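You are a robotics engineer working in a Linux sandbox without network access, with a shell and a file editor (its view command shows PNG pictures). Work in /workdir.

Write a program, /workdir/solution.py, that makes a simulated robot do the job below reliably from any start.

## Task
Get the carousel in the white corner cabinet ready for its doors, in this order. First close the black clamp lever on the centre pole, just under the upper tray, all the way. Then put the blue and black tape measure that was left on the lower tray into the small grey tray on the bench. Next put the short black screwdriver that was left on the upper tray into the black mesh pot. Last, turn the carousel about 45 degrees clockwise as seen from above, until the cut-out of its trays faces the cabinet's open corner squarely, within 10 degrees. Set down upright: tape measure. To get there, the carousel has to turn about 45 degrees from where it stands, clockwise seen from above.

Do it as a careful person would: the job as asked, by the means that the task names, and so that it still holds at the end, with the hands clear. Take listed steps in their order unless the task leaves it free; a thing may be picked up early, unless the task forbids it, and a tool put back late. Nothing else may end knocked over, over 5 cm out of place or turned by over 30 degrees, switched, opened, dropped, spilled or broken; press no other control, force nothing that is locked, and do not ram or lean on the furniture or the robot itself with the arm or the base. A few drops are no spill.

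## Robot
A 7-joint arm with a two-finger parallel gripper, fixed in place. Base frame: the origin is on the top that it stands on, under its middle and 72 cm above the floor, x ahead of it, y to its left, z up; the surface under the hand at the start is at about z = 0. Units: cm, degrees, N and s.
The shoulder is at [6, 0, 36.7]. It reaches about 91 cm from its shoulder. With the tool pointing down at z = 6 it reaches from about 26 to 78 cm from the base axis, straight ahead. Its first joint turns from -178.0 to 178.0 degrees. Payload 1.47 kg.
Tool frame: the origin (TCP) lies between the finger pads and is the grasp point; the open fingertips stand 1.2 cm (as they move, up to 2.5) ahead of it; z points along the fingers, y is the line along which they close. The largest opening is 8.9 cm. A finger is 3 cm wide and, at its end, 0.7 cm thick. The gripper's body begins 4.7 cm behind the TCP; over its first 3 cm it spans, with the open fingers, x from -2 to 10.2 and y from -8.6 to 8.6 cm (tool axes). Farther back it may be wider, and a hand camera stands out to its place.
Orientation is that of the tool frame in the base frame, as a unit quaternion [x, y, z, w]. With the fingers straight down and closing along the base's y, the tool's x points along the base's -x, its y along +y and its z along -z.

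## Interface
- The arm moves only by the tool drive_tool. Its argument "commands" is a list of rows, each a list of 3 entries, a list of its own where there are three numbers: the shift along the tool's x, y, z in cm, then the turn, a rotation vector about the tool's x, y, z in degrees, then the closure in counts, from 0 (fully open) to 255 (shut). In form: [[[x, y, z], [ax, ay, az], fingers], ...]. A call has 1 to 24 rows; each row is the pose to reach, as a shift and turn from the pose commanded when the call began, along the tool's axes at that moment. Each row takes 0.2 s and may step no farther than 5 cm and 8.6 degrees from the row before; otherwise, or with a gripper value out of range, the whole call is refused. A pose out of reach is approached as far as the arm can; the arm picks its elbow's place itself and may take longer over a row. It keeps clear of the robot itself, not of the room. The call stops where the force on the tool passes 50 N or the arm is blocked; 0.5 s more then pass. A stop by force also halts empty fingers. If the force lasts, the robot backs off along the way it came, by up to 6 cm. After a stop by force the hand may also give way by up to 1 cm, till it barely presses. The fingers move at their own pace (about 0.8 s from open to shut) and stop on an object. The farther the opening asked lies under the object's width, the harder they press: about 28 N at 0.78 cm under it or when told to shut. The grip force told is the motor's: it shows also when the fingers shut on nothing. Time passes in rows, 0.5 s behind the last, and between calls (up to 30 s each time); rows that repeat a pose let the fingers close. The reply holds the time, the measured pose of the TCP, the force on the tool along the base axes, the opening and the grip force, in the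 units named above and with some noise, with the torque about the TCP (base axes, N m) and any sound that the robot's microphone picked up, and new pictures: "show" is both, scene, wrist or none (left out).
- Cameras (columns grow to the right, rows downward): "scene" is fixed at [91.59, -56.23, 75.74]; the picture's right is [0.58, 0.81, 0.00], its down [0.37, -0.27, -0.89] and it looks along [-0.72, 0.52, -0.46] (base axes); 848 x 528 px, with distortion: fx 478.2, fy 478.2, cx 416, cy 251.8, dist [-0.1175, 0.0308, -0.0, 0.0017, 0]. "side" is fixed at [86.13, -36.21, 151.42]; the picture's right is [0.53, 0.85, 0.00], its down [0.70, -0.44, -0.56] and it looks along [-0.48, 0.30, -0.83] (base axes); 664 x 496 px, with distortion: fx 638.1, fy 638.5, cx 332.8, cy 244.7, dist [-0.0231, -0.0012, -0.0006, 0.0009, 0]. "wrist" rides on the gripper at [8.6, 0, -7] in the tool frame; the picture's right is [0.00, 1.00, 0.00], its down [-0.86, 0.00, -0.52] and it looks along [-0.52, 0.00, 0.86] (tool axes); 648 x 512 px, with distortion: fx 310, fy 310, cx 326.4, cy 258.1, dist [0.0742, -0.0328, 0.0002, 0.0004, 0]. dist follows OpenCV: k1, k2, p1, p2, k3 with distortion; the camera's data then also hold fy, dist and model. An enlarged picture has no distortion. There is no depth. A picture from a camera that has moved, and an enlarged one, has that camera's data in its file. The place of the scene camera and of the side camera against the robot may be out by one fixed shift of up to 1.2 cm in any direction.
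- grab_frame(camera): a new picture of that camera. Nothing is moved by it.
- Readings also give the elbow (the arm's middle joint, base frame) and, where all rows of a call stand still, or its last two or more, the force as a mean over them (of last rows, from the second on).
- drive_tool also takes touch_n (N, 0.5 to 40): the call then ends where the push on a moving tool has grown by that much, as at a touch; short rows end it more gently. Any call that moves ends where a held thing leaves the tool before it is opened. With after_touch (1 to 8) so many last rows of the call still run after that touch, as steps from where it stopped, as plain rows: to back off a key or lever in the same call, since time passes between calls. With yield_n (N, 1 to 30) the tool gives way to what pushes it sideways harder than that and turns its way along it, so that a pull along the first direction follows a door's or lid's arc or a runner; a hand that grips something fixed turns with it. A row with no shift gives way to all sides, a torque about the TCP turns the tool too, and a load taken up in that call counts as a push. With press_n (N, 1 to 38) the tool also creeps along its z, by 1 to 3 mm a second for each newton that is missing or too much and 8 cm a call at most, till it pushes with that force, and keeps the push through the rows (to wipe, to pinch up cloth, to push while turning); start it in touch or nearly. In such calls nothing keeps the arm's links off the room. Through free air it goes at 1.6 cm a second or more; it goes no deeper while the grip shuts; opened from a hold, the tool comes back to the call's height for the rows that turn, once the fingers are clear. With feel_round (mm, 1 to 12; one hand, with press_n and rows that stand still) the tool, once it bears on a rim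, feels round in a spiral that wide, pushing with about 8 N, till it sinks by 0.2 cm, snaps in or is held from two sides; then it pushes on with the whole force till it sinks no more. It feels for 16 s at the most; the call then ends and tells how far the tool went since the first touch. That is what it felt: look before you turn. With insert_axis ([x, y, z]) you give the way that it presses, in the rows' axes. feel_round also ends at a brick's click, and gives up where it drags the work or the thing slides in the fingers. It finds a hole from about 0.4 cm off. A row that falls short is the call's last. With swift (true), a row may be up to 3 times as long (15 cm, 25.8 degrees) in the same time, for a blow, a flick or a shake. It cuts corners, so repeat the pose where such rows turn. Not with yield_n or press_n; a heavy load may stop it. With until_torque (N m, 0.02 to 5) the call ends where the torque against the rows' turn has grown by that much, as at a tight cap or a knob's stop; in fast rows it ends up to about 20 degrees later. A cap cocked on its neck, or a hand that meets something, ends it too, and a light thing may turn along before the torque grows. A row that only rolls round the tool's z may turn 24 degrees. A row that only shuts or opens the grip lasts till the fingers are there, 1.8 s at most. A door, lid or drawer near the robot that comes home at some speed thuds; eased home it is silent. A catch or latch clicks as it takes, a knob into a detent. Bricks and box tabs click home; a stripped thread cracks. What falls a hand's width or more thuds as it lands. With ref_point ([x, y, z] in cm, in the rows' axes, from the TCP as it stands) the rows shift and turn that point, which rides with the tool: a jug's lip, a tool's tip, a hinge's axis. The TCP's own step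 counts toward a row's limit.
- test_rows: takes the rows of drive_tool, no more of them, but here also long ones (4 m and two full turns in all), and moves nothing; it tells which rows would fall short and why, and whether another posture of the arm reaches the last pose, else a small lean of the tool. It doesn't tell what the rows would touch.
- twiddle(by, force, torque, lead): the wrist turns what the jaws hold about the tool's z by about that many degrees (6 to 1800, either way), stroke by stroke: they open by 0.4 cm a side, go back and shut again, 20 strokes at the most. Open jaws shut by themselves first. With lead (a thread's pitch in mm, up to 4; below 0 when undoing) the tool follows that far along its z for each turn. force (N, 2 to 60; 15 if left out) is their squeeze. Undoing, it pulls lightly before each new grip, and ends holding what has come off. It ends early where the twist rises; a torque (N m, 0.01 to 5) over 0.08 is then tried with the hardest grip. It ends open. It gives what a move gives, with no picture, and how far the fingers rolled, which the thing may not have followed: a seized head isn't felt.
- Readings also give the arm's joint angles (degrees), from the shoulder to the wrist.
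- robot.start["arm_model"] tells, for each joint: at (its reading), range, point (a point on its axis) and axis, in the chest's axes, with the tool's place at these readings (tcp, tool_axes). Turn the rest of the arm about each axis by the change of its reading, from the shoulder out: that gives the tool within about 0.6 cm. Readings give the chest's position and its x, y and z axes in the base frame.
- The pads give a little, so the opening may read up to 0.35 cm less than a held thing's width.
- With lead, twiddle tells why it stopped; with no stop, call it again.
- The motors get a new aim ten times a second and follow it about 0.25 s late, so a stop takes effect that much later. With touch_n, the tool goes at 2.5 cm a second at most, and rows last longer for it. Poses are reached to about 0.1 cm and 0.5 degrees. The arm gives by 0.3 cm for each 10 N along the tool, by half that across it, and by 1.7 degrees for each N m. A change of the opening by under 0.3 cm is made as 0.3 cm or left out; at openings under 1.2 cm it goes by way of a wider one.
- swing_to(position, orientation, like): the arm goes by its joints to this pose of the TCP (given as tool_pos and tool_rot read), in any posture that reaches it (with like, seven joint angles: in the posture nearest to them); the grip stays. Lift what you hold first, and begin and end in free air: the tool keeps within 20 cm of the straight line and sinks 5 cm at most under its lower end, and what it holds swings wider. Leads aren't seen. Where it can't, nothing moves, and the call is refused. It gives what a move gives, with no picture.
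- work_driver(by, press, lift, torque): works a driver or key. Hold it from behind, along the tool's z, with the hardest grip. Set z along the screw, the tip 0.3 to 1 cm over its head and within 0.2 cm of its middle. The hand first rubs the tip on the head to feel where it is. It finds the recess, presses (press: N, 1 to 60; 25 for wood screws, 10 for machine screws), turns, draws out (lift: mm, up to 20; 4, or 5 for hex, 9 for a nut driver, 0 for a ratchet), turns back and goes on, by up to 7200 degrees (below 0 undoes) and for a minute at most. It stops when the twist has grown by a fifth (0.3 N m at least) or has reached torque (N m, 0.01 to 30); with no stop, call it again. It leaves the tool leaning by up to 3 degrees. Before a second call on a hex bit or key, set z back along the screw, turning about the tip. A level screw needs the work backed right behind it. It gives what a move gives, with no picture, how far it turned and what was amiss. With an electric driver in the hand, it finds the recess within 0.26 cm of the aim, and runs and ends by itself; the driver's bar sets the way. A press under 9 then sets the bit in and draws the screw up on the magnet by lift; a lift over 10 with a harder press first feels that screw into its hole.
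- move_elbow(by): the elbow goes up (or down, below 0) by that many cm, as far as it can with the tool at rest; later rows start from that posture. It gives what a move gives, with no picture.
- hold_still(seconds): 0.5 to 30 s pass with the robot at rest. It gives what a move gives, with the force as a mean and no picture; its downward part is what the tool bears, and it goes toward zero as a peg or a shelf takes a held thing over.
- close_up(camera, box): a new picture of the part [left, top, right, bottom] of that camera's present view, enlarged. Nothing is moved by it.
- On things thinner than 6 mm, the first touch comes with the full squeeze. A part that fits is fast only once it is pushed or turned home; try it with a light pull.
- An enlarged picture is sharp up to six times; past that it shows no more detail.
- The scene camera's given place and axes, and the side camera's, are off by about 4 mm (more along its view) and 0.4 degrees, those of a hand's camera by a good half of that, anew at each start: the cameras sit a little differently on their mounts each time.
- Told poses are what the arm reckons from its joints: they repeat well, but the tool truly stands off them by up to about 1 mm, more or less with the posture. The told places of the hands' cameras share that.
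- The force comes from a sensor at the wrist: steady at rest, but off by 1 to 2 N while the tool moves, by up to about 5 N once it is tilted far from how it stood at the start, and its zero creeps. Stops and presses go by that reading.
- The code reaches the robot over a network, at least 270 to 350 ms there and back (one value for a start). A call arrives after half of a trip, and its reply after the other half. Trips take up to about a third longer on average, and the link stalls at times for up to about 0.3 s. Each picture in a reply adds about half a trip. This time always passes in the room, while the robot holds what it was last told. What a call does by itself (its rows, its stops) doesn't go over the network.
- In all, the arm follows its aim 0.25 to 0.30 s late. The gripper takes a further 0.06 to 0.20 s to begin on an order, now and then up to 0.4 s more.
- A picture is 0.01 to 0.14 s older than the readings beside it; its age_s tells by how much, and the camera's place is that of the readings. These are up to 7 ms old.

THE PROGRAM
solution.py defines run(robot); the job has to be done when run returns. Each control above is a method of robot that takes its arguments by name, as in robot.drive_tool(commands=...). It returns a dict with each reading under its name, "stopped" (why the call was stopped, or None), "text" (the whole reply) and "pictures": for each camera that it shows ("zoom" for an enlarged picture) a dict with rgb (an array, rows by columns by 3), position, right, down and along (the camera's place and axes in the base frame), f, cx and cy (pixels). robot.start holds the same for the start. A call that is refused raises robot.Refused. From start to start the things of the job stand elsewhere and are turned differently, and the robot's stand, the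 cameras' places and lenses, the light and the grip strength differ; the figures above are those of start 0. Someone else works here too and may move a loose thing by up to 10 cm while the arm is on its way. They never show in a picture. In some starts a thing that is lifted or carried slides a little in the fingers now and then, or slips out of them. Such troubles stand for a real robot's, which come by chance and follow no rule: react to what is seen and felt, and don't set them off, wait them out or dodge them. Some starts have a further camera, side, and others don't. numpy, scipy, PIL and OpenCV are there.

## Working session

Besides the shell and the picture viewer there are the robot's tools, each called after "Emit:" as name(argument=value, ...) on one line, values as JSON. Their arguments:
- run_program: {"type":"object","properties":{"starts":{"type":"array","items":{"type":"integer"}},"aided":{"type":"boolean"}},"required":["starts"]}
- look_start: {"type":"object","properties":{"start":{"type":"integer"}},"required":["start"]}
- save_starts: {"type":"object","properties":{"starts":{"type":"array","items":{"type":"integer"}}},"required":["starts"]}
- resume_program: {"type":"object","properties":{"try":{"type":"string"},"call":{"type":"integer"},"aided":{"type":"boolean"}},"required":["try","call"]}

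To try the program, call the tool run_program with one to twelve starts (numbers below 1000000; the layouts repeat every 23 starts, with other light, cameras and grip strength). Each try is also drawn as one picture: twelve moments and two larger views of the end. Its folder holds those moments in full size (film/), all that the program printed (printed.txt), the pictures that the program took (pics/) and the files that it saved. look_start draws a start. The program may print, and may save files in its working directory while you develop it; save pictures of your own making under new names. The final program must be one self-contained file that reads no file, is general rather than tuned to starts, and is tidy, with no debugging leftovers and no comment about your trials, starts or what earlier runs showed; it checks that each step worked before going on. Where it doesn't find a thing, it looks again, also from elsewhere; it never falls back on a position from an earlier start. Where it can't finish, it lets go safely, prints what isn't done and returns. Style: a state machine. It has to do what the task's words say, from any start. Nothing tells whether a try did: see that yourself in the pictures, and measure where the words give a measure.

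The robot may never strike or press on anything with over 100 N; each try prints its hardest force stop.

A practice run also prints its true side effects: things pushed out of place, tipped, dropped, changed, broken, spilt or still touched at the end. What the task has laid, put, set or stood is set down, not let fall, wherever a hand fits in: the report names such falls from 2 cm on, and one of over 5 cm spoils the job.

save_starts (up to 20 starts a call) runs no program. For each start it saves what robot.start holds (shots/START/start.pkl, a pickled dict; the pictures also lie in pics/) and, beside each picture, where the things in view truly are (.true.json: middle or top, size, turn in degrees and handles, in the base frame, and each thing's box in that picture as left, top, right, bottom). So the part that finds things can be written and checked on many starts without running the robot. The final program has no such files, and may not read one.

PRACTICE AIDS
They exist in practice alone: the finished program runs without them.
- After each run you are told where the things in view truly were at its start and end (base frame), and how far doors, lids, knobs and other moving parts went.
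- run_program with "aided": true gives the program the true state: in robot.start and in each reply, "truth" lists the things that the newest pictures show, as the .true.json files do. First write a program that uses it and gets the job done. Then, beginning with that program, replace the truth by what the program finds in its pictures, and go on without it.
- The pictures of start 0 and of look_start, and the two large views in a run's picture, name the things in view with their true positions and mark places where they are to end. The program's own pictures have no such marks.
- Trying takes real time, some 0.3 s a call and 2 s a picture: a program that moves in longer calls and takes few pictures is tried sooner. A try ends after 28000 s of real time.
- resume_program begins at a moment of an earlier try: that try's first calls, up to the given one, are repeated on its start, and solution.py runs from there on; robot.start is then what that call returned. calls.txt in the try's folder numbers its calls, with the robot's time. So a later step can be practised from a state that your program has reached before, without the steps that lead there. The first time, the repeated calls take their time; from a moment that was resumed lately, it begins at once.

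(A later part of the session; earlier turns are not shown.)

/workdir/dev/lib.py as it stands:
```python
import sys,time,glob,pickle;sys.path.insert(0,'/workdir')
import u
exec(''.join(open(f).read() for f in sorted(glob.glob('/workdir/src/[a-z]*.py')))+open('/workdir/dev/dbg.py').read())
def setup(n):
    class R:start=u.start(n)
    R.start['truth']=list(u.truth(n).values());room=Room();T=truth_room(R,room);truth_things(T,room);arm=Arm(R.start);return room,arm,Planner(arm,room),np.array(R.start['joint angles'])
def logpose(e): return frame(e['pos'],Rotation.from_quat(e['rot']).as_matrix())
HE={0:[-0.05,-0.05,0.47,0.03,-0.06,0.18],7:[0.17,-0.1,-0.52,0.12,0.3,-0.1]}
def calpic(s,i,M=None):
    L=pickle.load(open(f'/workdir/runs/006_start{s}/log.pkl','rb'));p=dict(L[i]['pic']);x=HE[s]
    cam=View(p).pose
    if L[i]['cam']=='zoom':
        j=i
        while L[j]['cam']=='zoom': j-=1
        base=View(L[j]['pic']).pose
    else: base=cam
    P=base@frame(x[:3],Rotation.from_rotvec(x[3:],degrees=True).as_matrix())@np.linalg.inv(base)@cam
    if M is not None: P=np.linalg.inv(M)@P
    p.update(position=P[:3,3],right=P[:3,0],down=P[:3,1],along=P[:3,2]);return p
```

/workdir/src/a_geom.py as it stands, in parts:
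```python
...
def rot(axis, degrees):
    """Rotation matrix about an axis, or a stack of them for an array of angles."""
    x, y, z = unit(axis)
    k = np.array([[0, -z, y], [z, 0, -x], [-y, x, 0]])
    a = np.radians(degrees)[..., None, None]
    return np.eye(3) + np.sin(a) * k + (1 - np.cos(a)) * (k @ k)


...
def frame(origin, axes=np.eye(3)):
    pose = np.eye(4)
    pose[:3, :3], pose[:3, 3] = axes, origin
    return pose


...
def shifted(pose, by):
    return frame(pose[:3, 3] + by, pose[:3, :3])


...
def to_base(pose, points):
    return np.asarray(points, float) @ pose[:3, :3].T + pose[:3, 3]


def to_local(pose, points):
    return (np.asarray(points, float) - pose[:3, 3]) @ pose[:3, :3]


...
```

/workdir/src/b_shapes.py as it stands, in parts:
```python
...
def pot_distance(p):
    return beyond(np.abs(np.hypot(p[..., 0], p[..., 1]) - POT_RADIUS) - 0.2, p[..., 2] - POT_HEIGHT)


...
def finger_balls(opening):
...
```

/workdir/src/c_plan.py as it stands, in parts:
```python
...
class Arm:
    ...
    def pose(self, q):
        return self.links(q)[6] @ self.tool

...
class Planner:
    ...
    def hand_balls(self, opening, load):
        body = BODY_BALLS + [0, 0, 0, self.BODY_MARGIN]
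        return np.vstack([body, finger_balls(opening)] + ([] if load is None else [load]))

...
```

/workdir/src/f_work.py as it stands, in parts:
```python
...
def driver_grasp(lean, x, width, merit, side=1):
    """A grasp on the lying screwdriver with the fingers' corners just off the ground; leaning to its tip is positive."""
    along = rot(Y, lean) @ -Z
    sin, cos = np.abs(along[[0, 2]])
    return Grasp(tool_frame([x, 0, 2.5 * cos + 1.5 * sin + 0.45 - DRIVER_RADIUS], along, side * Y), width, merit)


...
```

Emit:
run_program(starts=[2,5,9,11,15,18], aided=true)

```text
start 2: the program ran to its end; ended at 58 s after 28 calls; force stops 0; side effects: stubby screwdriver is still touched; picture: runs/009_start2/film.png
truly, at the start (base frame, cm): tray clamp lever middle [17.7, 59.4, 30.8], turned to 70.0 degrees (shut 0.0, open 70.0); tape measure middle [21.5, 50.6, 12.7], turned -78.0 degrees; grey fittings tray top [19.5, -29.5, 0.3], turned 139.0 degrees; stubby screwdriver middle [23.8, 39.8, 42.6], turned -58.0 degrees; pen pot middle [10.9, -18.5, 4.9], turned -169.0 degrees; carousel middle [22.4, 67.8, 16.2], turned to 45.0 degrees (shut 0.0, open 360.0); upper left door holder middle [27.7, 44.7, 82.1], turned to 18.0 degrees (shut 0.0, open 19.0)
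truly, at the end (base frame, cm): tray clamp lever middle [17.7, 59.4, 30.8], turned to 70.0 degrees (shut 0.0, open 70.0); tape measure middle [21.5, 50.6, 12.7], turned -78.0 degrees; grey fittings tray top [19.5, -29.5, 0.3], turned 139.0 degrees; stubby screwdriver middle [23.7, 36.2, 51.5], turned -57.0 degrees; pen pot middle [10.9, -18.5, 4.9], turned -169.0 degrees; carousel middle [22.4, 67.8, 16.2], turned to 45.0 degrees (shut 0.0, open 360.0); upper left door holder middle [27.7, 44.7, 82.1], turned to 18.0 degrees (shut 0.0, open 19.0); upper carousel tray middle [21.5, 68.9, 40.0], slid to -7.0 (shut 0.0, open 12.0)
truly, parts that move: tray clamp lever turns from 0 (shut) to 70 (open) degrees: 70 at the start, 70 to 70 on the way, 70 at the end; carousel turns from 0 (shut) to 360 (open) degrees: 45 at the start, 45 to 45 on the way, 45 at the end; upper left door holder turns from 0 (shut) to 19 (open) degrees: 18 at the start, 18 to 18 on the way, 18 at the end; upper right door holder turns from 0 (shut) to 19 (open) degrees: 18 at the start, 18 to 18 on the way, 18 at the end; upper carousel tray slides from 0 (shut) to 120 (open) mm: -70 at the start, -70 to -70 on the way, -70 at the end; lower left door holder turns from 0 (shut) to 19 (open) degrees: 18 at the start, 18 to 18 on the way, 18 at the end
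  #1 swing 2.0 [55, -3, -25, 77, 44, 120, -161] dev 0.3 [27.24, 31.28, 64.15] 8.88 [-0.1, 0.2, 0.4]  
  truth {'name': 'stubby screwdriver', 'centre': [23.8, 39.8, 42.6], 'size': [9.5, 3.6, 3.3], 'yaw': -58.0, 'tilt': 0, 'foot_top_z': [40.9, 44.2], 'handles': [[22.4, 42.0, 42.5]]}
Grasp(tool=array([[-0.9781476 ,  0.        , -0.20791169,  3.28700063],
       [ 0.        ,  1.        ,  0.        ,  0.        ],
       [ 0.20791169,  0.        , -0.9781476 ,  1.50723654],
       [ 0.        ,  0.        ,  0.        ,  1.        ]]), width=0.56, merit=-0.6, twist=0, flat=False)
  #4 drive 4.7 1 [27.24, 31.25, 64.16] F [-0.2, 0.2, 0.3] w 5.0 0.0  
  #5 swing 7.5 [61, -15, -6, 103, 10, 88, -67] dev 2.2 [26.44, 35.61, 51.98] 5.0 [0.2, -0.1, 0.4]  
  #6 drive 12.0 8 [25.49, 37.02, 44.05] F [0.2, 0.5, 0.3] w 5.0 0.0  
  #7 drive 13.6 1 [25.5, 37.01, 44.06] F [0.2, 0.6, 0.3] w 0.6 27.3  
    0 -57.0 [23.8, 39.8, 42.6] in tool [2.89 0.03 2.11] [5.42 0.   2.75]
  #9 drive 15.7 4 [25.57, 35.81, 47.15] F [0.2, 0.5, -0.5] w 0.6 27.0  
    0 -57.0 [23.8, 38.6, 45.6] in tool [2.92 0.01 2.19] [5.45 0.01 2.82]
  #11 drive 17.8 4 [25.54, 34.52, 50.06] F [-0.2, 0.2, -0.6] w 0.6 27.6  
    1 -57.0 [23.8, 37.3, 48.6] in tool [ 2.89 -0.01  2.12] [ 5.42 -0.03  2.78]
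  #13 drive 19.9 4 [25.5, 33.46, 53.04] F [0.2, 0.3, -0.6] w 0.6 27.5  
    1 -57.0 [23.8, 36.2, 51.6] in tool [2.87 0.01 2.06] [ 5.4  -0.01  2.69]
  #15 hold_ 23.1 0 [25.5, 33.45, 53.09] F [0.1, 0.3, -0.4] w 0.6 27.6  
    1 -57.0 [23.8, 36.2, 51.6] in tool [2.86 0.02 2.11] [ 5.4  -0.01  2.74]
  #17 hold_ 26.4 0 [25.5, 33.45, 53.09] F [0.1, 0.3, -0.6] w 0.6 27.2  
    1 -57.0 [23.8, 36.2, 51.6] in tool [2.86 0.02 2.11] [ 5.4  -0.01  2.74]
  #19 hold_ 29.6 0 [25.5, 33.45, 53.09] F [0.1, 0.2, -0.7] w 0.6 27.7  
    1 -57.0 [23.8, 36.2, 51.6] in tool [2.86 0.02 2.11] [ 5.4  -0.01  2.74]
  #21 drive 31.7 4 [25.55, 33.44, 53.15] F [-0.3, 0.3, -0.1] w 0.6 27.1  
    20 -57.0 [23.6, 36.5, 52.8] in tool [ 2.89 -0.04  2.22] [ 5.46 -0.04  2.76]
  #23 drive 34.4 7 [25.5, 33.54, 53.06] F [-0.4, 0.1, -0.4] w 0.6 27.1  
    20 -58.0 [24.2, 35.7, 50.5] in tool [2.86 0.03 2.18] [ 5.34 -0.03  2.73]
  #25 drive 36.5 4 [25.48, 33.41, 53.05] F [-0.4, 0.2, -0.7] w 0.6 27.8  
    1 -57.0 [23.7, 36.2, 51.6] in tool [ 2.96 -0.02  2.07] [ 5.49 -0.05  2.69]
  #27 hold_ 57.8 0 [25.46, 33.4, 53.1] F [-0.1, 0.0, -0.5] w 0.6 27.3  
    1 -57.0 [23.7, 36.2, 51.5] in tool [ 2.93 -0.    2.22] [ 5.47 -0.03  2.82]

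start 5: the program ran to its end; ended at 58 s after 28 calls; force stops 0; side effects: stubby screwdriver is still touched; picture: runs/009_start5/film.png
truly, at the start (base frame, cm): tray clamp lever middle [17.7, 59.4, 30.8], turned to 70.0 degrees (shut 0.0, open 70.0); tape measure middle [9.7, 36.3, 12.7], turned -61.0 degrees; grey fittings tray top [34.5, -31.1, 0.3], turned -16.0 degrees; stubby screwdriver middle [20.9, 32.0, 42.6], turned -149.0 degrees; pen pot middle [13.5, -21.3, 4.9], turned -145.0 degrees; carousel middle [22.4, 67.8, 16.2], turned to 45.0 degrees (shut 0.0, open 360.0)
truly, at the end (base frame, cm): tray clamp lever middle [17.7, 59.4, 30.8], turned to 70.0 degrees (shut 0.0, open 70.0); tape measure middle [9.7, 36.3, 12.7], turned -61.0 degrees; grey fittings tray top [34.5, -31.1, 0.3], turned -16.0 degrees; stubby screwdriver middle [21.0, 28.4, 51.4], turned -148.0 degrees; pen pot middle [13.5, -21.3, 4.9], turned -145.0 degrees; carousel middle [22.4, 67.8, 16.2], turned to 45.0 degrees (shut 0.0, open 360.0); upper left door holder middle [27.7, 44.7, 82.1], turned to 18.0 degrees (shut 0.0, open 19.0); upper carousel tray middle [21.5, 68.9, 40.0], slid to -7.0 (shut 0.0, open 12.0)
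truly, parts that move: tray clamp lever turns from 0 (shut) to 70 (open) degrees: 70 at the start, 70 to 70 on the way, 70 at the end; carousel turns from 0 (shut) to 360 (open) degrees: 45 at the start, 45 to 45 on the way, 45 at the end; upper left door holder turns from 0 (shut) to 19 (open) degrees: 18 at the start, 18 to 18 on the way, 18 at the end; upper right door holder turns from 0 (shut) to 19 (open) degrees: 18 at the start, 18 to 18 on the way, 18 at the end; upper carousel tray slides from 0 (shut) to 120 (open) mm: -70 at the start, -70 to -70 on the way, -70 at the end; lower left door holder turns from 0 (shut) to 19 (open) degrees: 18 at the start, 18 to 18 on the way, 18 at the end; screwdriver forward button slides from 0 (shut) to 3 (open) mm: -0 at the start, -0 to -0 on the way, -0 at the end; screwdriver reverse button slides from 0 (shut) to 3 (open) mm: -0 at the start, -0 to -0 on the way, -0 at the end
  #1 swing 2.2 [66, -30, -28, 111, 41, 92, -134] dev 0.3 [24.21, 29.81, 61.44] 8.89 [-1.6, -0.6, 0.4]  
  truth {'name': 'stubby screwdriver', 'centre': [20.9, 32.0, 42.6], 'size': [9.5, 3.6, 3.3], 'yaw': -149.0, 'tilt': 0, 'foot_top_z': [40.9, 44.2], 'handles': [[23.2, 33.3, 42.5]]}
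Grasp(tool=array([[ 1.  , -0.  ,  0.  ,  2.8 ],
       [ 0.  , -1.  ,  0.  ,  0.  ],
       [ 0.  ,  0.  , -1.  ,  1.25],
       [ 0.  ,  0.  ,  0.  ,  1.  ]]), width=0.56, merit=0.0, twist=0, flat=False)
  #4 drive 5.0 1 [24.23, 29.81, 61.44] F [-1.5, -0.9, 0.3] w 5.02 0.0  
  #5 swing 6.8 [74, -26, -5, 110, -2, 96, -141] dev 0.8 [18.47, 30.57, 51.8] 5.02 [-0.1, 0.1, 0.2]  
  #6 drive 11.3 8 [18.56, 30.54, 43.93] F [-0.2, -0.1, -0.1] w 5.02 0.1  
  #7 drive 12.9 1 [18.56, 30.53, 43.93] F [0.1, -0.4, -0.1] w 0.61 27.7  
    1 -148.0 [20.9, 32.0, 42.6] in tool [-2.76  0.04  1.34] [-5.31  0.    1.46]
  #9 drive 15.0 4 [18.45, 29.37, 46.82] F [0.0, -0.2, -0.9] w 0.61 27.6  
    1 -149.0 [20.9, 30.8, 45.4] in tool [-2.83 -0.03  1.43] [-5.39 -0.04  1.43]
  #11 drive 17.1 4 [18.52, 28.17, 49.85] F [-0.1, 0.1, -0.8] w 0.61 27.4  
    1 -149.0 [20.9, 29.6, 48.5] in tool [-2.79  0.02  1.33] [-5.34  0.01  1.41]
  #13 drive 19.3 4 [18.57, 26.97, 52.81] F [0.2, 0.2, -0.8] w 0.61 28.0  
    1 -148.0 [20.9, 28.4, 51.5] in tool [-2.73  0.01  1.31] [-5.34  0.06  1.42]
  #15 hold_ 22.6 0 [18.57, 26.95, 52.89] F [0.1, -0.1, -0.9] w 0.61 27.0  
    1 -148.0 [20.9, 28.4, 51.5] in tool [-2.74  0.02  1.39] [-5.35  0.07  1.5 ]
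  #17 hold_ 25.9 0 [18.57, 26.95, 52.89] F [0.1, 0.0, -0.9] w 0.61 27.9  
    1 -148.0 [20.9, 28.4, 51.5] in tool [-2.74  0.02  1.39] [-5.35  0.07  1.5 ]
  #19 hold_ 29.2 0 [18.57, 26.95, 52.89] F [-0.1, -0.2, -0.8] w 0.61 27.4  
    1 -148.0 [20.9, 28.4, 51.5] in tool [-2.74  0.02  1.39] [-5.35  0.07  1.5 ]
  #21 drive 31.4 4 [18.6, 26.95, 52.88] F [0.2, 0.0, -0.9] w 0.61 27.0  
    20 -148.0 [20.4, 28.1, 50.6] in tool [-2.79  0.04  1.41] [-5.34  0.11  1.44]
  #23 drive 34.2 7 [18.43, 26.97, 52.92] F [-0.4, -0.1, -0.1] w 0.61 27.7  
    20 -148.0 [21.1, 28.6, 52.6] in tool [-2.82  0.01  1.39] [-5.42  0.03  1.5 ]
  #25 drive 36.3 4 [18.58, 27.0, 52.8] F [0.0, -0.1, -0.5] w 0.61 27.7  
    1 -148.0 [21.0, 28.4, 51.4] in tool [-2.79 -0.06  1.41] [-5.4  -0.    1.43]
  #27 hold_ 57.6 0 [18.59, 26.99, 52.79] F [-0.2, 0.1, -0.6] w 0.61 27.4  
    1 -148.0 [21.0, 28.4, 51.4] in tool [-2.78 -0.05  1.41] [-5.39  0.01  1.43]

start 9: the program ran to its end; ended at 64 s after 29 calls; force stops 0; side effects: none; picture: runs/009_start9/film.png
truly, at the start (base frame, cm): tray clamp lever middle [14.2, 63.0, 30.8], turned to 70.0 degrees (shut 0.0, open 70.0); tape measure middle [18.1, 43.2, 12.7], turned 91.0 degrees; grey fittings tray top [32.7, -24.7, 0.3], turned -141.0 degrees; stubby screwdriver middle [21.1, 42.6, 42.6], turned -146.0 degrees; pen pot middle [13.6, -19.2, 4.9], turned 131.0 degrees; carousel middle [18.9, 71.3, 16.2], turned to 45.0 degrees (shut 0.0, open 360.0)
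truly, at the end (base frame, cm): tray clamp lever middle [14.2, 63.0, 30.8], turned to 70.0 degrees (shut 0.0, open 70.0); tape measure middle [18.1, 43.2, 12.7], turned 91.0 degrees; grey fittings tray top [32.7, -24.7, 0.3], turned -141.0 degrees; stubby screwdriver middle [16.6, 39.4, 42.5], turned -154.0 degrees; pen pot middle [13.6, -19.2, 4.9], turned 131.0 degrees; carousel middle [18.9, 71.3, 16.2], turned to 45.0 degrees (shut 0.0, open 360.0); upper left door holder middle [24.2, 48.3, 82.1], turned to 18.0 degrees (shut 0.0, open 19.0); upper carousel tray middle [18.0, 72.5, 40.0], slid to -7.0 (shut 0.0, open 12.0)
truly, parts that move: tray clamp lever turns from 0 (shut) to 70 (open) degrees: 70 at the start, 70 to 70 on the way, 70 at the end; carousel turns from 0 (shut) to 360 (open) degrees: 45 at the start, 45 to 45 on the way, 45 at the end; upper left door holder turns from 0 (shut) to 19 (open) degrees: 18 at the start, 18 to 18 on the way, 18 at the end; upper right door holder turns from 0 (shut) to 19 (open) degrees: 18 at the start, 18 to 18 on the way, 18 at the end; upper carousel tray slides from 0 (shut) to 120 (open) mm: -70 at the start, -70 to -70 on the way, -70 at the end; lower left door holder turns from 0 (shut) to 19 (open) degrees: 18 at the start, 18 to 18 on the way, 18 at the end
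ize': [9.5, 3.6, 3.3], 'yaw': -146.0, 'tilt': 0, 'foot_top_z': [40.9, 44.2], 'handles': [[23.3, 44.1, 42.5]]}
Grasp(tool=array([[-0.90630779,  0.        , -0.42261826,  3.71600733],
       [ 0.        ,  1.        ,  0.        ,  0.        ],
       [ 0.42261826,  0.        , -0.90630779,  1.64969686],
       [ 0.        ,  0.        ,  0.        ,  1.        ]]), width=0.56, merit=-1.25, twist=0, flat=False)
  #4 drive 5.0 1 [20.77, 34.71, 62.61] F [0.0, 0.1, 0.0] w 5.0 0.0  
  #5 swing 8.2 [82, -23, -13, 106, 4, 91, -45] dev 2.8 [18.26, 34.55, 53.47] 5.0 [0.2, 0.1, 0.2]  
  #6 swing 11.5 [112, -29, -17, 118, -31, 79, 65] dev 5.8 [15.2, 38.59, 51.51] 5.0 [0.0, 0.1, -0.1]  
  #7 drive 16.0 9 [18.03, 40.51, 44.25] F [0.1, 0.1, 0.2] w 5.0 0.0  
  #8 drive 17.7 1 [18.01, 40.52, 44.26] F [-0.2, 0.5, 0.4] w 0.61 27.1  
    0 -145.0 [21.2, 42.6, 42.6] in tool [2.74 0.07 3.12] [5.04 0.01 4.3 ]
  #10 drive 19.9 4 [18.08, 39.34, 47.25] F [-0.1, 0.0, -0.8] w 0.61 27.4  
    5 -145.0 [21.3, 41.4, 45.2] in tool [2.61 0.1  3.46] [4.87 0.04 4.72]
  #12 drive 22.4 4 [17.92, 38.15, 50.27] F [0.1, -0.1, -0.2] w 0.0 23.2 stopped in row 4: the held thing left the tool; the commande 
    22 -154.0 [16.6, 39.4, 42.5] in tool [-3.65 -1.8   6.87] [-1.29 -1.37  7.97]
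  #14 drive 24.7 4 [18.02, 36.92, 53.24] F [-0.1, 0.0, -0.1] w 0.0 22.7  
    22 -154.0 [16.6, 39.4, 42.5] in tool [-4.35 -2.88  9.81] [-1.99 -2.45 10.91]
  #16 hold_ 28.2 0 [18.02, 36.93, 53.22] F [-0.2, 0.0, 0.0] w 0.0 22.5  
    22 -154.0 [16.6, 39.4, 42.5] in tool [-4.35 -2.88  9.79] [-1.99 -2.44 10.89]
  #18 hold_ 31.6 0 [18.02, 36.93, 53.22] F [0.0, -0.1, 0.0] w 0.0 22.2  
    22 -154.0 [16.6, 39.4, 42.5] in tool [-4.35 -2.88  9.79] [-1.99 -2.44 10.89]
  #20 hold_ 34.9 0 [18.02, 36.93, 53.22] F [-0.2, -0.1, 0.1] w 0.0 22.6  
    22 -154.0 [16.6, 39.4, 42.5] in tool [-4.35 -2.88  9.79] [-1.99 -2.44 10.89]
  #22 drive 37.2 4 [17.99, 36.91, 53.3] F [-0.2, -0.3, 0.1] w 0.0 22.8  
    22 -154.0 [16.6, 39.4, 42.5] in tool [-7.47 -2.83  7.8 ] [-5.63 -2.41  9.65]
  #24 drive 39.8 6 [18.07, 36.91, 53.16] F [-0.1, -0.2, 0.1] w 0.0 22.4  
    22 -154.0 [16.6, 39.4, 42.5] in tool [-0.73 -2.88 10.64] [ 1.87 -2.43 10.86]
  #26 drive 42.0 4 [17.92, 36.99, 53.28] F [0.1, -0.3, -0.1] w 0.0 22.5  
    22 -154.0 [16.6, 39.4, 42.5] in tool [-4.37 -2.83  9.83] [-2.02 -2.4  10.95]
  #28 hold_ 63.4 0 [17.93, 36.99, 53.28] F [0.2, -0.4, 0.0] w 0.0 23.1  
    22 -154.0 [16.6, 39.4, 42.5] in tool [-4.38 -2.84  9.83] [-2.03 -2.41 10.94]

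start 11: the program ran to its end; ended at 67 s after 31 calls; force stops 0; side effects: stubby screwdriver is still touched; carousel is still touched; picture: runs/009_start11/film.png
truly, at the start (base frame, cm): tray clamp lever middle [17.7, 59.4, 30.8], turned to 70.0 degrees (shut 0.0, open 70.0); tape measure middle [17.3, 33.2, 12.7], turned 45.0 degrees; grey fittings tray top [40.8, -35.8, 0.3], turned 50.0 degrees; stubby screwdriver middle [14.5, 38.5, 42.6], turned 16.0 degrees; pen pot middle [17.9, -24.0, 4.9], turned -93.0 degrees; carousel middle [22.4, 67.8, 16.2], turned to 45.0 degrees (shut 0.0, open 360.0); upper left door holder middle [27.7, 44.7, 82.1], turned to 18.0 degrees (shut 0.0, open 19.0)
truly, at the end (base frame, cm): tray clamp lever middle [18.1, 59.0, 30.8], turned to 70.0 degrees (shut 0.0, open 70.0); tape measure middle [19.2, 32.8, 12.7], turned 48.0 degrees; grey fittings tray top [40.8, -35.8, 0.3], turned 50.0 degrees; stubby screwdriver middle [15.3, 35.0, 50.0], turned 17.0 degrees; pen pot middle [17.9, -24.0, 4.9], turned -93.0 degrees; carousel middle [22.3, 67.7, 16.2], turned to 48.4 degrees (shut 0.0, open 360.0); upper left door holder middle [28.9, 45.0, 82.1], turned to 18.0 degrees (shut 0.0, open 19.0); upper carousel tray middle [21.3, 68.7, 40.0], slid to -7.0 (shut 0.0, open 12.0)
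truly, parts that move: tray clamp lever turns from 0 (shut) to 70 (open) degrees: 70 at the start, 70 to 70 on the way, 70 at the end; carousel turns from 0 (shut) to 360 (open) degrees: 45 at the start, 44.2 to 48.5 on the way, 48.4 at the end; upper left door holder turns from 0 (shut) to 19 (open) degrees: 18 at the start, 18 to 18 on the way, 18 at the end; upper right door holder turns from 0 (shut) to 19 (open) degrees: 18 at the start, 18 to 18 on the way, 18 at the end; upper carousel tray slides from 0 (shut) to 120 (open) mm: -70 at the start, -70 to -70 on the way, -70 at the end; lower left door holder turns from 0 (shut) to 19 (open) degrees: 18 at the start, 18 to 18 on the way, 18 at the end
551,  0.        , -0.60181502,  4.00249082],
       [ 0.        ,  1.        ,  0.        ,  0.        ],
       [ 0.60181502,  0.        , -0.79863551,  1.64931131],
       [ 0.        ,  0.        ,  0.        ,  1.        ]]), width=0.56, merit=-1.85, twist=0, flat=False)
  #4 drive 5.0 1 [27.14, 31.26, 64.19] F [0.4, 0.0, 0.0] w 5.0 0.0  
  #5 swing 7.9 [44, 1, -6, 80, 34, 126, -150] dev 10.5 [23.58, 31.66, 57.47] 5.0 [1.0, -0.3, 0.1]  
  #6 swing 11.0 [39, 14, 15, 79, 23, 123, -136] dev 1.8 [21.92, 36.3, 48.13] 5.0 [0.2, 0.0, 0.1]  
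  #7 swing 12.5 [28, 24, 38, 71, 15, 120, -126] dev 1.2 [21.52, 40.56, 46.92] 5.0 [0.1, 0.0, -0.4]  
  #8 swing 14.6 [7, 45, 88, 67, -9, 118, -103] dev 1.2 [23.02, 40.94, 50.68] 5.0 [0.3, 0.4, -0.1]  
  #9 drive 19.1 8 [18.27, 39.54, 44.24] F [0.4, -0.5, 0.4] w 5.0 0.0  
  #10 drive 21.1 1 [18.28, 39.54, 44.25] F [0.0, -0.7, 0.1] w 0.59 26.2  
    0 16.0 [14.5, 38.5, 42.6] in tool [2.14 0.04 3.68] [4.15 0.06 5.32]
  #12 drive 23.3 4 [18.33, 38.43, 47.26] F [0.1, -0.1, -1.2] w 0.59 26.0  
    1 16.0 [14.5, 37.4, 45.5] in tool [2.11 0.07 3.79] [4.12 0.08 5.43]
  #14 drive 25.4 4 [18.38, 37.21, 50.22] F [0.4, 0.1, -1.1] w 0.59 25.9  
    1 16.0 [14.6, 36.2, 48.5] in tool [2.09 0.07 3.73] [4.04 0.09 5.45]
  #16 drive 27.9 4 [18.36, 36.04, 53.28] F [0.3, 0.0, -1.1] w 0.59 25.7  
    1 16.0 [14.6, 35.0, 51.5] in tool [2.05 0.04 3.77] [4.06 0.05 5.41]
  #18 hold_ 31.2 0 [18.36, 36.04, 53.24] F [0.3, 0.1, -1.0] w 0.59 26.5  
    1 16.0 [14.6, 35.0, 51.5] in tool [2.07 0.04 3.74] [4.02 0.05 5.46]
  #20 hold_ 34.8 0 [18.36, 36.04, 53.24] F [0.1, -0.3, -0.9] w 0.59 26.0  
    2 16.0 [14.6, 35.0, 51.5] in tool [2.07 0.04 3.74] [4.02 0.05 5.46]
  #22 hold_ 38.2 0 [18.36, 36.04, 53.24] F [0.3, 0.0, -1.1] w 0.59 25.9  
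    2 16.0 [14.6, 35.0, 51.4] in tool [2.01 0.04 3.82] [4.02 0.05 5.46]
  #24 drive 40.4 4 [18.36, 36.04, 53.27] F [0.5, -0.2, -0.9] w 0.59 26.1  
    17 16.0 [14.2, 34.9, 52.9] in tool [2.05 0.05 3.82] [4.   0.04 5.53]
  #26 drive 43.0 6 [18.37, 36.03, 53.23] F [0.5, -0.3, -0.9] w 0.59 26.1  
    25 16.0 [15.4, 35.2, 50.0] in tool [2.01 0.04 3.99] [3.87 0.07 5.7 ]
  #28 drive 44.8 4 [18.39, 35.95, 53.23] F [0.2, -1.1, -0.9] w 0.59 26.2 stopped in row 2: the arm was blocked (hand on something out 
    23 17.0 [15.3, 35.0, 50.1] in tool [ 2.07 -0.04  4.  ] [ 4.   -0.08  5.8 ]
  #30 hold_ 66.2 0 [18.36, 35.88, 53.21] F [0.8, 0.1, -0.6] w 0.59 26.4  
    24 17.0 [15.3, 35.0, 50.0] in tool [2.   0.02 4.06] [ 3.83 -0.03  5.83]

start 15: the program crashed; ended at 3 s after 3 calls; force stops 0; side effects: none; picture: runs/009_start15/film.png
truly, at the start (base frame, cm): tray clamp lever middle [14.2, 63.0, 30.8], turned to 70.0 degrees (shut 0.0, open 70.0); tape measure middle [23.6, 39.9, 12.7], turned 72.0 degrees; grey fittings tray top [33.4, -38.9, 0.3], turned -83.0 degrees; stubby screwdriver middle [20.0, 34.4, 42.6], turned -153.0 degrees; pen pot middle [16.9, -19.9, 4.9], turned 60.0 degrees; carousel middle [18.8, 71.3, 16.2], turned to 45.0 degrees (shut 0.0, open 360.0); upper left door holder middle [24.1, 48.3, 82.1], turned to 18.0 degrees (shut 0.0, open 19.0)
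truly, at the end (base frame, cm): tray clamp lever middle [14.2, 63.0, 30.8], turned to 70.0 degrees (shut 0.0, open 70.0); tape measure middle [23.6, 39.9, 12.7], turned 72.0 degrees; grey fittings tray top [33.4, -38.9, 0.3], turned -83.0 degrees; stubby screwdriver middle [20.0, 34.4, 42.6], turned -153.0 degrees; pen pot middle [16.9, -19.9, 4.9], turned 60.0 degrees; carousel middle [18.8, 71.3, 16.2], turned to 45.0 degrees (shut 0.0, open 360.0); upper left door holder middle [24.1, 48.3, 82.1], turned to 18.0 degrees (shut 0.0, open 19.0)
truly, parts that move: tray clamp lever turns from 0 (shut) to 70 (open) degrees: 70 at the start, 70 to 70 on the way, 70 at the end; carousel turns from 0 (shut) to 360 (open) degrees: 45 at the start, 45 to 45 on the way, 45 at the end; upper left door holder turns from 0 (shut) to 19 (open) degrees: 18 at the start, 18 to 18 on the way, 18 at the end
  #1 swing 1.9 [53, -6, -16, 81, 44, 114, -156] dev 3.5 [23.72, 34.77, 64.23] 8.88 [-0.9, 2.8, 2.1]  
  truth {'name': 'stubby screwdriver', 'centre': [20.0, 34.4, 42.6], 'size': [9.5, 3.6, 3.3], 'yaw': -153.0, 'tilt': 0, 'foot_top_z': [40.9, 44.2], 'handles': [[22.3, 35.6, 42.5]]}
Traceback (most recent call last):
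  File "solution.py", line 1151, in run
    g,first,last=job.strategist.picks('driver',gs,hand.q)[0];print(g)
                 ~~~~~~~~~~~~~~~~~~~~~~~~~~~~~~~~~~~~~~~~^^^
IndexError: list index out of range

start 18: the program crashed; ended at 3 s after 3 calls; force stops 0; side effects: none; picture: runs/009_start18/film.png
truly, at the start (base frame, cm): tray clamp lever middle [54.6, 34.5, 30.8], turned to 70.0 degrees (shut 0.0, open 70.0); tape measure middle [41.7, 16.1, 12.7], turned 3.0 degrees; grey fittings tray top [0.3, -45.6, 0.3], turned 66.0 degrees; stubby screwdriver middle [35.0, 23.8, 42.6], turned 125.0 degrees; pen pot middle [2.6, -31.1, 4.9], turned 5.0 degrees; carousel middle [63.8, 37.1, 16.2], turned to 45.0 degrees (shut 0.0, open 360.0); upper left door holder middle [51.2, 17.0, 82.1], turned to 18.0 degrees (shut 0.0, open 19.0)
truly, at the end (base frame, cm): tray clamp lever middle [54.6, 34.5, 30.8], turned to 70.0 degrees (shut 0.0, open 70.0); tape measure middle [41.7, 16.1, 12.7], turned 3.0 degrees; grey fittings tray top [0.3, -45.6, 0.3], turned 66.0 degrees; stubby screwdriver middle [35.0, 23.8, 42.6], turned 125.0 degrees; pen pot middle [2.6, -31.1, 4.9], turned 5.0 degrees; carousel middle [63.8, 37.1, 16.2], turned to 45.0 degrees (shut 0.0, open 360.0); upper left door holder middle [51.2, 17.0, 82.1], turned to 18.0 degrees (shut 0.0, open 19.0); upper right door holder middle [76.8, 17.0, 82.1], turned to 18.0 degrees (shut 0.0, open 19.0); upper carousel tray middle [64.0, 38.5, 40.0], slid to -7.0 (shut 0.0, open 12.0)
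truly, parts that move: tray clamp lever turns from 0 (shut) to 70 (open) degrees: 70 at the start, 70 to 70 on the way, 70 at the end; carousel turns from 0 (shut) to 360 (open) degrees: 45 at the start, 45 to 45 on the way, 45 at the end; upper left door holder turns from 0 (shut) to 19 (open) degrees: 18 at the start, 18 to 18 on the way, 18 at the end; upper right door holder turns from 0 (shut) to 19 (open) degrees: 18 at the start, 18 to 18 on the way, 18 at the end; upper carousel tray slides from 0 (shut) to 120 (open) mm: -70 at the start, -70 to -70 on the way, -70 at the end
  #1 swing 1.5 [86, -30, -49, 81, -5, 108, -160] dev 0.7 [39.27, 12.07, 63.88] 8.88 [0.1, 0.1, 0.2]  
  truth {'name': 'stubby screwdriver', 'centre': [35.0, 23.8, 42.6], 'size': [9.5, 3.6, 3.3], 'yaw': 125.0, 'tilt': 0, 'foot_top_z': [40.9, 44.2], 'handles': [[36.5, 21.7, 42.5]]}
Traceback (most recent call last):
  File "solution.py", line 1151, in run
    g,first,last=job.strategist.picks('driver',gs,hand.q)[0];print(g)
                 ~~~~~~~~~~~~~~~~~~~~~~~~~~~~~~~~~~~~~~~~^^^
IndexError: list index out of range
```

```bash
cd /workdir; grep -n -A16 "^place driver" runs/007_start0/printed.txt | tail -18 | cut -c1-200; cd dev; cat > g6.py <<'E'
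from lib import *
room,arm,pl,q0=setup(0)
def clear(tools,op):
    b=pl.hand_balls(op,None);P=b[:,:3]@tools[:,:3,:3].swapaxes(1,2)+tools[:,None,:3,3]
    return (np.minimum(pot_distance(P),P[...,2])-b[:,3]).min(1)
for lam in (0,-15,-30,-45,-55):
  for cx in (-3.2,-3.7):
    # cx: middle of the pad's overlap with the axis
    s,c=np.sin(np.radians(-lam)),np.cos(np.radians(lam))
    G=driver_grasp(lam,0,3.5,0,1 if lam>0 else -1).tool
    ax=np.linspace(-8,8,1601);loc=to_local(G,ax[:,None]*X);ok=(abs(loc[:,0])<1.5)&(loc[:,2]<2.4)
    G=shifted(G,(cx-ax[ok].mean())*X);o='lam %3d cx %.1f span %.1f..%.1f camx %+.1f tcpx %.1f|'%(lam,cx,ax[ok][0]+G[0,3],ax[ok][-1]+G[0,3],G[0,0],G[0,3])
    for h in (0,0.5,1.0,1.5):
        c_=[(l,off) for l in range(-30,31,5) for off in np.arange(-2.4,2.41,0.2)]
        D=np.array([frame([off,0,0.7+h]-4.75*rot(Y,90+l)[:,0],rot(Y,90+l)) for l,off in c_])
        r=clear(D@G,4.4);i=r.argmax();o+=' h%.1f: %.2f l%3d off%4.1f t%2d;'%(h,r[i],*c_[i],np.degrees(np.arccos(-(D[i]@G)[2,2])))
    print(o)
E
python3 g6.py
```

```text
--
123:place driver
124-  #122 swing 206.7 [77, -50, -7, 147, -19, 41, -155] dev 0.1 [21.83, 35.26, 49.79] 3.6 
125-  #123 swing 207.8 [73, -50, -10, 146, -21, 41, -154] dev 0.2 [26.85, 32.68, 50.65] 3.6 
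126-  #124 swing 209.1 [70, -50, -12, 146, -22, 42, -154] dev 0.3 [29.2, 31.01, 50.38] 3.6 
127-  #125 swing 210.6 [50, -49, -24, 148, -25, 52, -155] dev 0.3 [39.99, 12.88, 41.29] 3.6 
128-  #126 swing 212.2 [31, -47, -37, 150, -28, 63, -156] dev 0.3 [37.48, -5.94, 32.89] 3.6 
129-  #127 swing 213.8 [11, -45, -49, 152, -31, 74, -158] dev 0.6 [25.13, -17.69, 26.18] 3.55 
130-  #128 swing 216.0 [-9, -44, -62, 154, -34, 85, -159] dev 0.4 [9.99, -19.0, 21.76] 3.55 
131-  truth {'name': 'pen pot', 'centre': [9.9, -18.9, 4.9], 'size': [8.0, 8.0, 9.8], 'yaw': 19.0, 'tilt': 0, 'foot_top_z': [0.0, 9.8]}
132-  #131 drive 218.2 2 [9.92, -18.9, 21.79] F [-0.2, 0.3, -0.9] w 3.55 26.9  
133-  #132 drive 223.8 9 [9.96, -18.95, 10.5] F [-0.1, 0.4, -0.8] w 3.55 26.5  
134-  #133 drive 227.0 16 [9.93, -18.99, 9.14] F [0.0, -0.3, 0.5] w 3.55 26.7 stopped in row 12: the force on the tool changed by as much as was asked; the commanded pose now lies on the row's line, a
135-  #134 drive 228.2 1 [9.91, -18.95, 9.12] F [-0.3, 0.3, -0.6] w 4.12 0.0  
136-  #135 drive 231.2 11 [9.95, -18.96, 21.77] F [0.0, 0.0, -2.1] w 4.12 0.1  
137-check_placed driver
138-  #136 swing 233.6 [-6, -32, -52, 127, 0, 82, -97] dev 0.5 [25.93, -26.93, 38.04] 4.15 
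139-  #137 drive 239.5 1 [25.92, -26.9, 37.94] F [0.2, 0.3, -2.2] w 4.2 0.1  
lam   0 cx -3.2 span -4.7..-1.7 camx +1.0 tcpx -3.2| h0.0: -0.66 l-20 off 2.4 t70; h0.5: -0.56 l-15 off 1.8 t75; h1.0: -0.39 l-15 off 2.0 t75; h1.5: -0.32 l-25 off 1.4 t65;
lam   0 cx -3.7 span -5.2..-2.2 camx +1.0 tcpx -3.7| h0.0: -0.58 l-15 off 2.0 t75; h0.5: -0.44 l-15 off 2.2 t75; h1.0: -0.36 l-25 off 1.6 t65; h1.5: 0.02 l-25 off 2.2 t65;
lam -15 cx -3.2 span -4.7..-1.7 camx +1.0 tcpx -3.6| h0.0: -0.37 l-30 off 1.6 t45; h0.5: -0.30 l-25 off 1.8 t50; h1.0: 0.13 l-20 off 1.6 t54; h1.5: 0.25 l-15 off 1.0 t60;
lam -15 cx -3.7 span -5.2..-2.2 camx +1.0 tcpx -4.1| h0.0: -0.29 l-30 off-2.4 t45; h0.5: 0.10 l-20 off 1.8 t54; h1.0: 0.26 l-10 off 0.2 t65; h1.5: 0.58 l-10 off 0.2 t65;
lam -30 cx -3.2 span -4.5..-1.9 camx +0.9 tcpx -3.8| h0.0: -0.07 l-25 off 2.0 t35; h0.5: 0.16 l-20 off 1.6 t39; h1.0: 0.20 l-15 off 1.2 t45; h1.5: 0.32 l -5 off-0.2 t55;
lam -30 cx -3.7 span -5.0..-2.4 camx +0.9 tcpx -4.3| h0.0: 0.14 l-25 off 2.4 t35; h0.5: 0.28 l-30 off-2.4 t29; h1.0: 0.36 l-30 off-2.4 t29; h1.5: 0.62 l -5 off-0.2 t55;
lam -45 cx -3.2 span -4.4..-2.0 camx +0.7 tcpx -3.8| h0.0: 0.36 l 20 off 2.2 t65; h0.5: 0.58 l 20 off 2.4 t65; h1.0: 0.58 l 20 off 2.4 t65; h1.5: 0.60 l 20 off 2.4 t65;
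lam -45 cx -3.7 span -4.9..-2.5 camx +0.7 tcpx -4.3| h0.0: 0.73 l 20 off 2.4 t65; h0.5: 0.73 l 20 off 2.4 t65; h1.0: 0.74 l 20 off 2.4 t65; h1.5: 0.93 l 25 off 2.0 t70;
lam -55 cx -3.2 span -4.5..-1.9 camx +0.6 tcpx -3.9| h0.0: 1.01 l 25 off 2.4 t59; h0.5: 1.01 l 25 off 2.4 t59; h1.0: 1.01 l 25 off 2.4 t59; h1.5: 1.10 l 30 off 2.0 t65;
lam -55 cx -3.7 span -5.0..-2.4 camx +0.6 tcpx -4.4| h0.0: 1.20 l 25 off 2.4 t59; h0.5: 1.20 l 25 off 2.4 t59; h1.0: 1.20 l 25 off 2.4 t59; h1.5: 1.53 l 30 off 2.2 t65;
```

```bash
cd /workdir; grep -n -A14 "^place driver" runs/007_start4/printed.txt | tail -22 | cut -c1-150|grep -A12 "pen pot"; cd dev; cat > g6.py <<'E'
from lib import *
room,arm,pl,q0=setup(0)
T=arm.pose(np.array([-9,-44,-62,154,-34,85,-159.]))[0];T[:3,3]=[0.01,-0.05,9.12];print(T.round(2),np.degrees(np.arccos(-T[2,2])))
b=finger_balls(4.12);P=to_base(T,b[:,:3]);d=pot_distance(P)-b[:,3]
for i in np.argsort(d)[:4]: print(b[i],P[i],d[i])
def clear(tools,b):
    P=b[:,:3]@tools[:,:3,:3].swapaxes(1,2)+tools[:,None,:3,3]
    return (pot_distance(P)-b[:,3]).min(1)
for lam in (0,-15,-30,-45,-55):
  for cx in (-3.2,-3.6):
    G=driver_grasp(lam,0,3.5,0,1 if lam>0 else -1).tool
    ax=np.linspace(-8,8,1601);loc=to_local(G,ax[:,None]*X);ok=(abs(loc[:,0])<1.5)&(loc[:,2]<2.4)
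    G=shifted(G,(cx-ax[ok].mean())*X);o='lam %3d cx %.1f tcpx %.1f|'%(lam,cx,G[0,3])
    for h in (0,1.0,1.5,2,3):
        c_=[(l,off) for l in range(-30,31,5) for off in np.arange(-2.4,2.41,0.2)]
        D=np.array([frame([off,0,0.7+h]-4.75*rot(Y,90+l)[:,0],rot(Y,90+l)) for l,off in c_])
        ins=np.abs((D[:,:3,:3]@[-3.3,0,0]+D[:,:3,3])[:,0])<1.3
        r=np.where(ins,clear(D@G,pl.hand_balls(4.1,None)),-9);i=r.argmax();o+=' h%.1f: %.2f l%3d off%4.1f t%2d;'%(h,r[i],*c_[i],np.degrees(np.arccos(-(D[i]@G)[2,2])))
    print(o)
E
python3 g6.py
```

```text
97-  truth {'name': 'pen pot', 'centre': [18.3, -22.3, 4.9], 'size': [8.0, 8.0, 9.8], 'yaw': -67.0, 'tilt': 0, 'foot_top_z': [0.0, 9.8]}
98-  #100 drive 164.7 2 [18.22, -22.39, 21.79] F [-0.3, 0.4, 0.0] w 3.4 27.9  
[[-0.44  0.87 -0.23  0.01]
 [ 0.77  0.5   0.4  -0.05]
 [ 0.46  0.   -0.89  9.12]
 [ 0.    0.    0.    1.  ]] 27.366985960861925
[-0.7  -2.96 -2.25  0.9 ] [-1.74 -2.96 10.79] 0.1539705452248915
[-0.7   2.96 -2.25  0.9 ] [ 3.4  -0.02 10.81] 0.18935245944756407
[ 1.25 -2.39  2.    0.4 ] [-3.07  0.52  7.91] 0.28815171032099907
[ 0.   -2.66  0.95  0.8 ] [-2.51 -0.99  8.27] 0.2993103894576401
lam   0 cx -3.2 tcpx -3.2| h0.0: -0.37 l  0 off 0.2 t90; h1.0: -0.37 l  0 off 0.2 t90; h1.5: -0.26 l-10 off 2.4 t80; h2.0: 0.05 l-25 off 2.2 t65; h3.0: 0.82 l-20 off 2.0 t70;
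lam   0 cx -3.6 tcpx -3.6| h0.0: -0.37 l  0 off 0.2 t90; h1.0: -0.34 l-10 off 2.2 t80; h1.5: -0.07 l-25 off 2.2 t65; h2.0: 0.39 l-20 off 1.6 t70; h3.0: 1.05 l-15 off 2.0 t75;
lam -15 cx -3.2 tcpx -3.6| h0.0: -0.35 l 15 off-2.2 t90; h1.0: 0.15 l-25 off 2.4 t50; h1.5: 0.37 l-15 off 1.0 t60; h2.0: 0.68 l-10 off 0.2 t65; h3.0: 1.09 l -5 off 0.4 t70;
lam -15 cx -3.6 tcpx -4.0| h0.0: -0.39 l 15 off-2.2 t90; h1.0: 0.32 l-15 off 1.0 t60; h1.5: 0.60 l-10 off 0.2 t65; h2.0: 0.91 l-15 off 1.2 t60; h3.0: 1.29 l  0 off-0.2 t74;
lam -30 cx -3.2 tcpx -3.8| h0.0: -0.09 l-25 off 2.2 t35; h1.0: 0.35 l-20 off 2.0 t39; h1.5: 0.45 l -5 off-0.2 t55; h2.0: 0.72 l -5 off-0.2 t55; h3.0: 1.07 l -5 off 0.0 t55;
lam -30 cx -3.6 tcpx -4.2| h0.0: 0.26 l-25 off 2.4 t35; h1.0: 0.41 l-10 off 0.6 t50; h1.5: 0.65 l -5 off-0.2 t55; h2.0: 0.98 l -5 off-0.2 t55; h3.0: 1.21 l -5 off 0.0 t55;
lam -45 cx -3.2 tcpx -3.8| h0.0: 0.33 l-25 off 2.2 t20; h1.0: 0.35 l -5 off-0.2 t40; h1.5: 0.41 l -5 off-0.2 t40; h2.0: 0.64 l -5 off-0.2 t40; h3.0: 1.04 l-10 off 0.2 t35;
lam -45 cx -3.6 tcpx -4.2| h0.0: 0.35 l-15 off 1.2 t30; h1.0: 0.38 l -5 off-0.2 t40; h1.5: 0.58 l -5 off-0.2 t40; h2.0: 0.91 l -5 off-0.2 t40; h3.0: 1.17 l-10 off 0.2 t35;
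lam -55 cx -3.2 tcpx -3.9| h0.0: 0.35 l-25 off 2.4 t 9; h1.0: 0.35 l-15 off 1.2 t20; h1.5: 0.39 l -5 off-0.2 t30; h2.0: 0.60 l -5 off-0.2 t30; h3.0: 1.03 l  0 off-1.2 t34;
lam -55 cx -3.6 tcpx -4.3| h0.0: 0.35 l-20 off 2.0 t14; h1.0: 0.37 l -5 off-0.2 t30; h1.5: 0.54 l -5 off-0.2 t30; h2.0: 0.86 l -5 off-0.2 t30; h3.0: 1.16 l-10 off 0.2 t24;
```

Emit:
save_starts(starts=[1012,1013,1014,1015,1016,1017,1018,1019,1020,1021,1022,1023,1024,1025,1026,1027,1028,1029,1030,1031])

```text
shots/1012: start.pkl, pics/000_scene.true.json, pics/000_wrist.true.json, pics/000_side.true.json
shots/1013: start.pkl, pics/000_scene.true.json, pics/000_wrist.true.json, pics/000_side.true.json
shots/1014: start.pkl, pics/000_scene.true.json, pics/000_wrist.true.json, pics/000_side.true.json
shots/1015: start.pkl, pics/000_scene.true.json, pics/000_wrist.true.json, pics/000_side.true.json
shots/1016: start.pkl, pics/000_scene.true.json, pics/000_wrist.true.json, pics/000_side.true.json
shots/1017: start.pkl, pics/000_scene.true.json, pics/000_wrist.true.json, pics/000_side.true.json
shots/1018: start.pkl, pics/000_scene.true.json, pics/000_wrist.true.json, pics/000_side.true.json
shots/1019: start.pkl, pics/000_scene.true.json, pics/000_wrist.true.json, pics/000_side.true.json
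shots/1020: start.pkl, pics/000_scene.true.json, pics/000_wrist.true.json, pics/000_side.true.json
shots/1021: start.pkl, pics/000_scene.true.json, pics/000_wrist.true.json, pics/000_side.true.json
shots/1022: start.pkl, pics/000_scene.true.json, pics/000_wrist.true.json, pics/000_side.true.json
shots/1023: start.pkl, pics/000_scene.true.json, pics/000_wrist.true.json, pics/000_side.true.json
shots/1024: start.pkl, pics/000_scene.true.json, pics/000_wrist.true.json, pics/000_side.true.json
shots/1025: start.pkl, pics/000_scene.true.json, pics/000_wrist.true.json, pics/000_side.true.json
shots/1026: start.pkl, pics/000_scene.true.json, pics/000_wrist.true.json, pics/000_side.true.json
shots/1027: start.pkl, pics/000_scene.true.json, pics/000_wrist.true.json, pics/000_side.true.json
shots/1028: start.pkl, pics/000_scene.true.json, pics/000_wrist.true.json, pics/000_side.true.json
shots/1029: start.pkl, pics/000_scene.true.json, pics/000_wrist.true.json, pics/000_side.true.json
shots/1030: start.pkl, pics/000_scene.true.json, pics/000_wrist.true.json, pics/000_side.true.json
shots/1031: start.pkl, pics/000_scene.true.json, pics/000_wrist.true.json, pics/000_side.true.json
```

Emit:
save_starts(starts=[1032,1033,1034,1035,1036,1037,1038,1039,1040,1041,1042,1043,1044,1045,1046,1047,1048,1049,1050,1051])

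```text
shots/1032: start.pkl, pics/000_scene.true.json, pics/000_wrist.true.json, pics/000_side.true.json
shots/1033: start.pkl, pics/000_scene.true.json, pics/000_wrist.true.json, pics/000_side.true.json
shots/1034: start.pkl, pics/000_scene.true.json, pics/000_wrist.true.json, pics/000_side.true.json
shots/1035: start.pkl, pics/000_scene.true.json, pics/000_wrist.true.json, pics/000_side.true.json
shots/1036: start.pkl, pics/000_scene.true.json, pics/000_wrist.true.json, pics/000_side.true.json
shots/1037: start.pkl, pics/000_scene.true.json, pics/000_wrist.true.json, pics/000_side.true.json
shots/1038: start.pkl, pics/000_scene.true.json, pics/000_wrist.true.json, pics/000_side.true.json
shots/1039: start.pkl, pics/000_scene.true.json, pics/000_wrist.true.json, pics/000_side.true.json
shots/1040: start.pkl, pics/000_scene.true.json, pics/000_wrist.true.json, pics/000_side.true.json
shots/1041: start.pkl, pics/000_scene.true.json, pics/000_wrist.true.json, pics/000_side.true.json
shots/1042: start.pkl, pics/000_scene.true.json, pics/000_wrist.true.json, pics/000_side.true.json
shots/1043: start.pkl, pics/000_scene.true.json, pics/000_wrist.true.json, pics/000_side.true.json
shots/1044: start.pkl, pics/000_scene.true.json, pics/000_wrist.true.json, pics/000_side.true.json
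shots/1045: start.pkl, pics/000_scene.true.json, pics/000_wrist.true.json, pics/000_side.true.json
shots/1046: start.pkl, pics/000_scene.true.json, pics/000_wrist.true.json, pics/000_side.true.json
shots/1047: start.pkl, pics/000_scene.true.json, pics/000_wrist.true.json, pics/000_side.true.json
shots/1048: start.pkl, pics/000_scene.true.json, pics/000_wrist.true.json, pics/000_side.true.json
shots/1049: start.pkl, pics/000_scene.true.json, pics/000_wrist.true.json, pics/000_side.true.json
shots/1050: start.pkl, pics/000_scene.true.json, pics/000_wrist.true.json, pics/000_side.true.json
shots/1051: start.pkl, pics/000_scene.true.json, pics/000_wrist.true.json, pics/000_side.true.json
```

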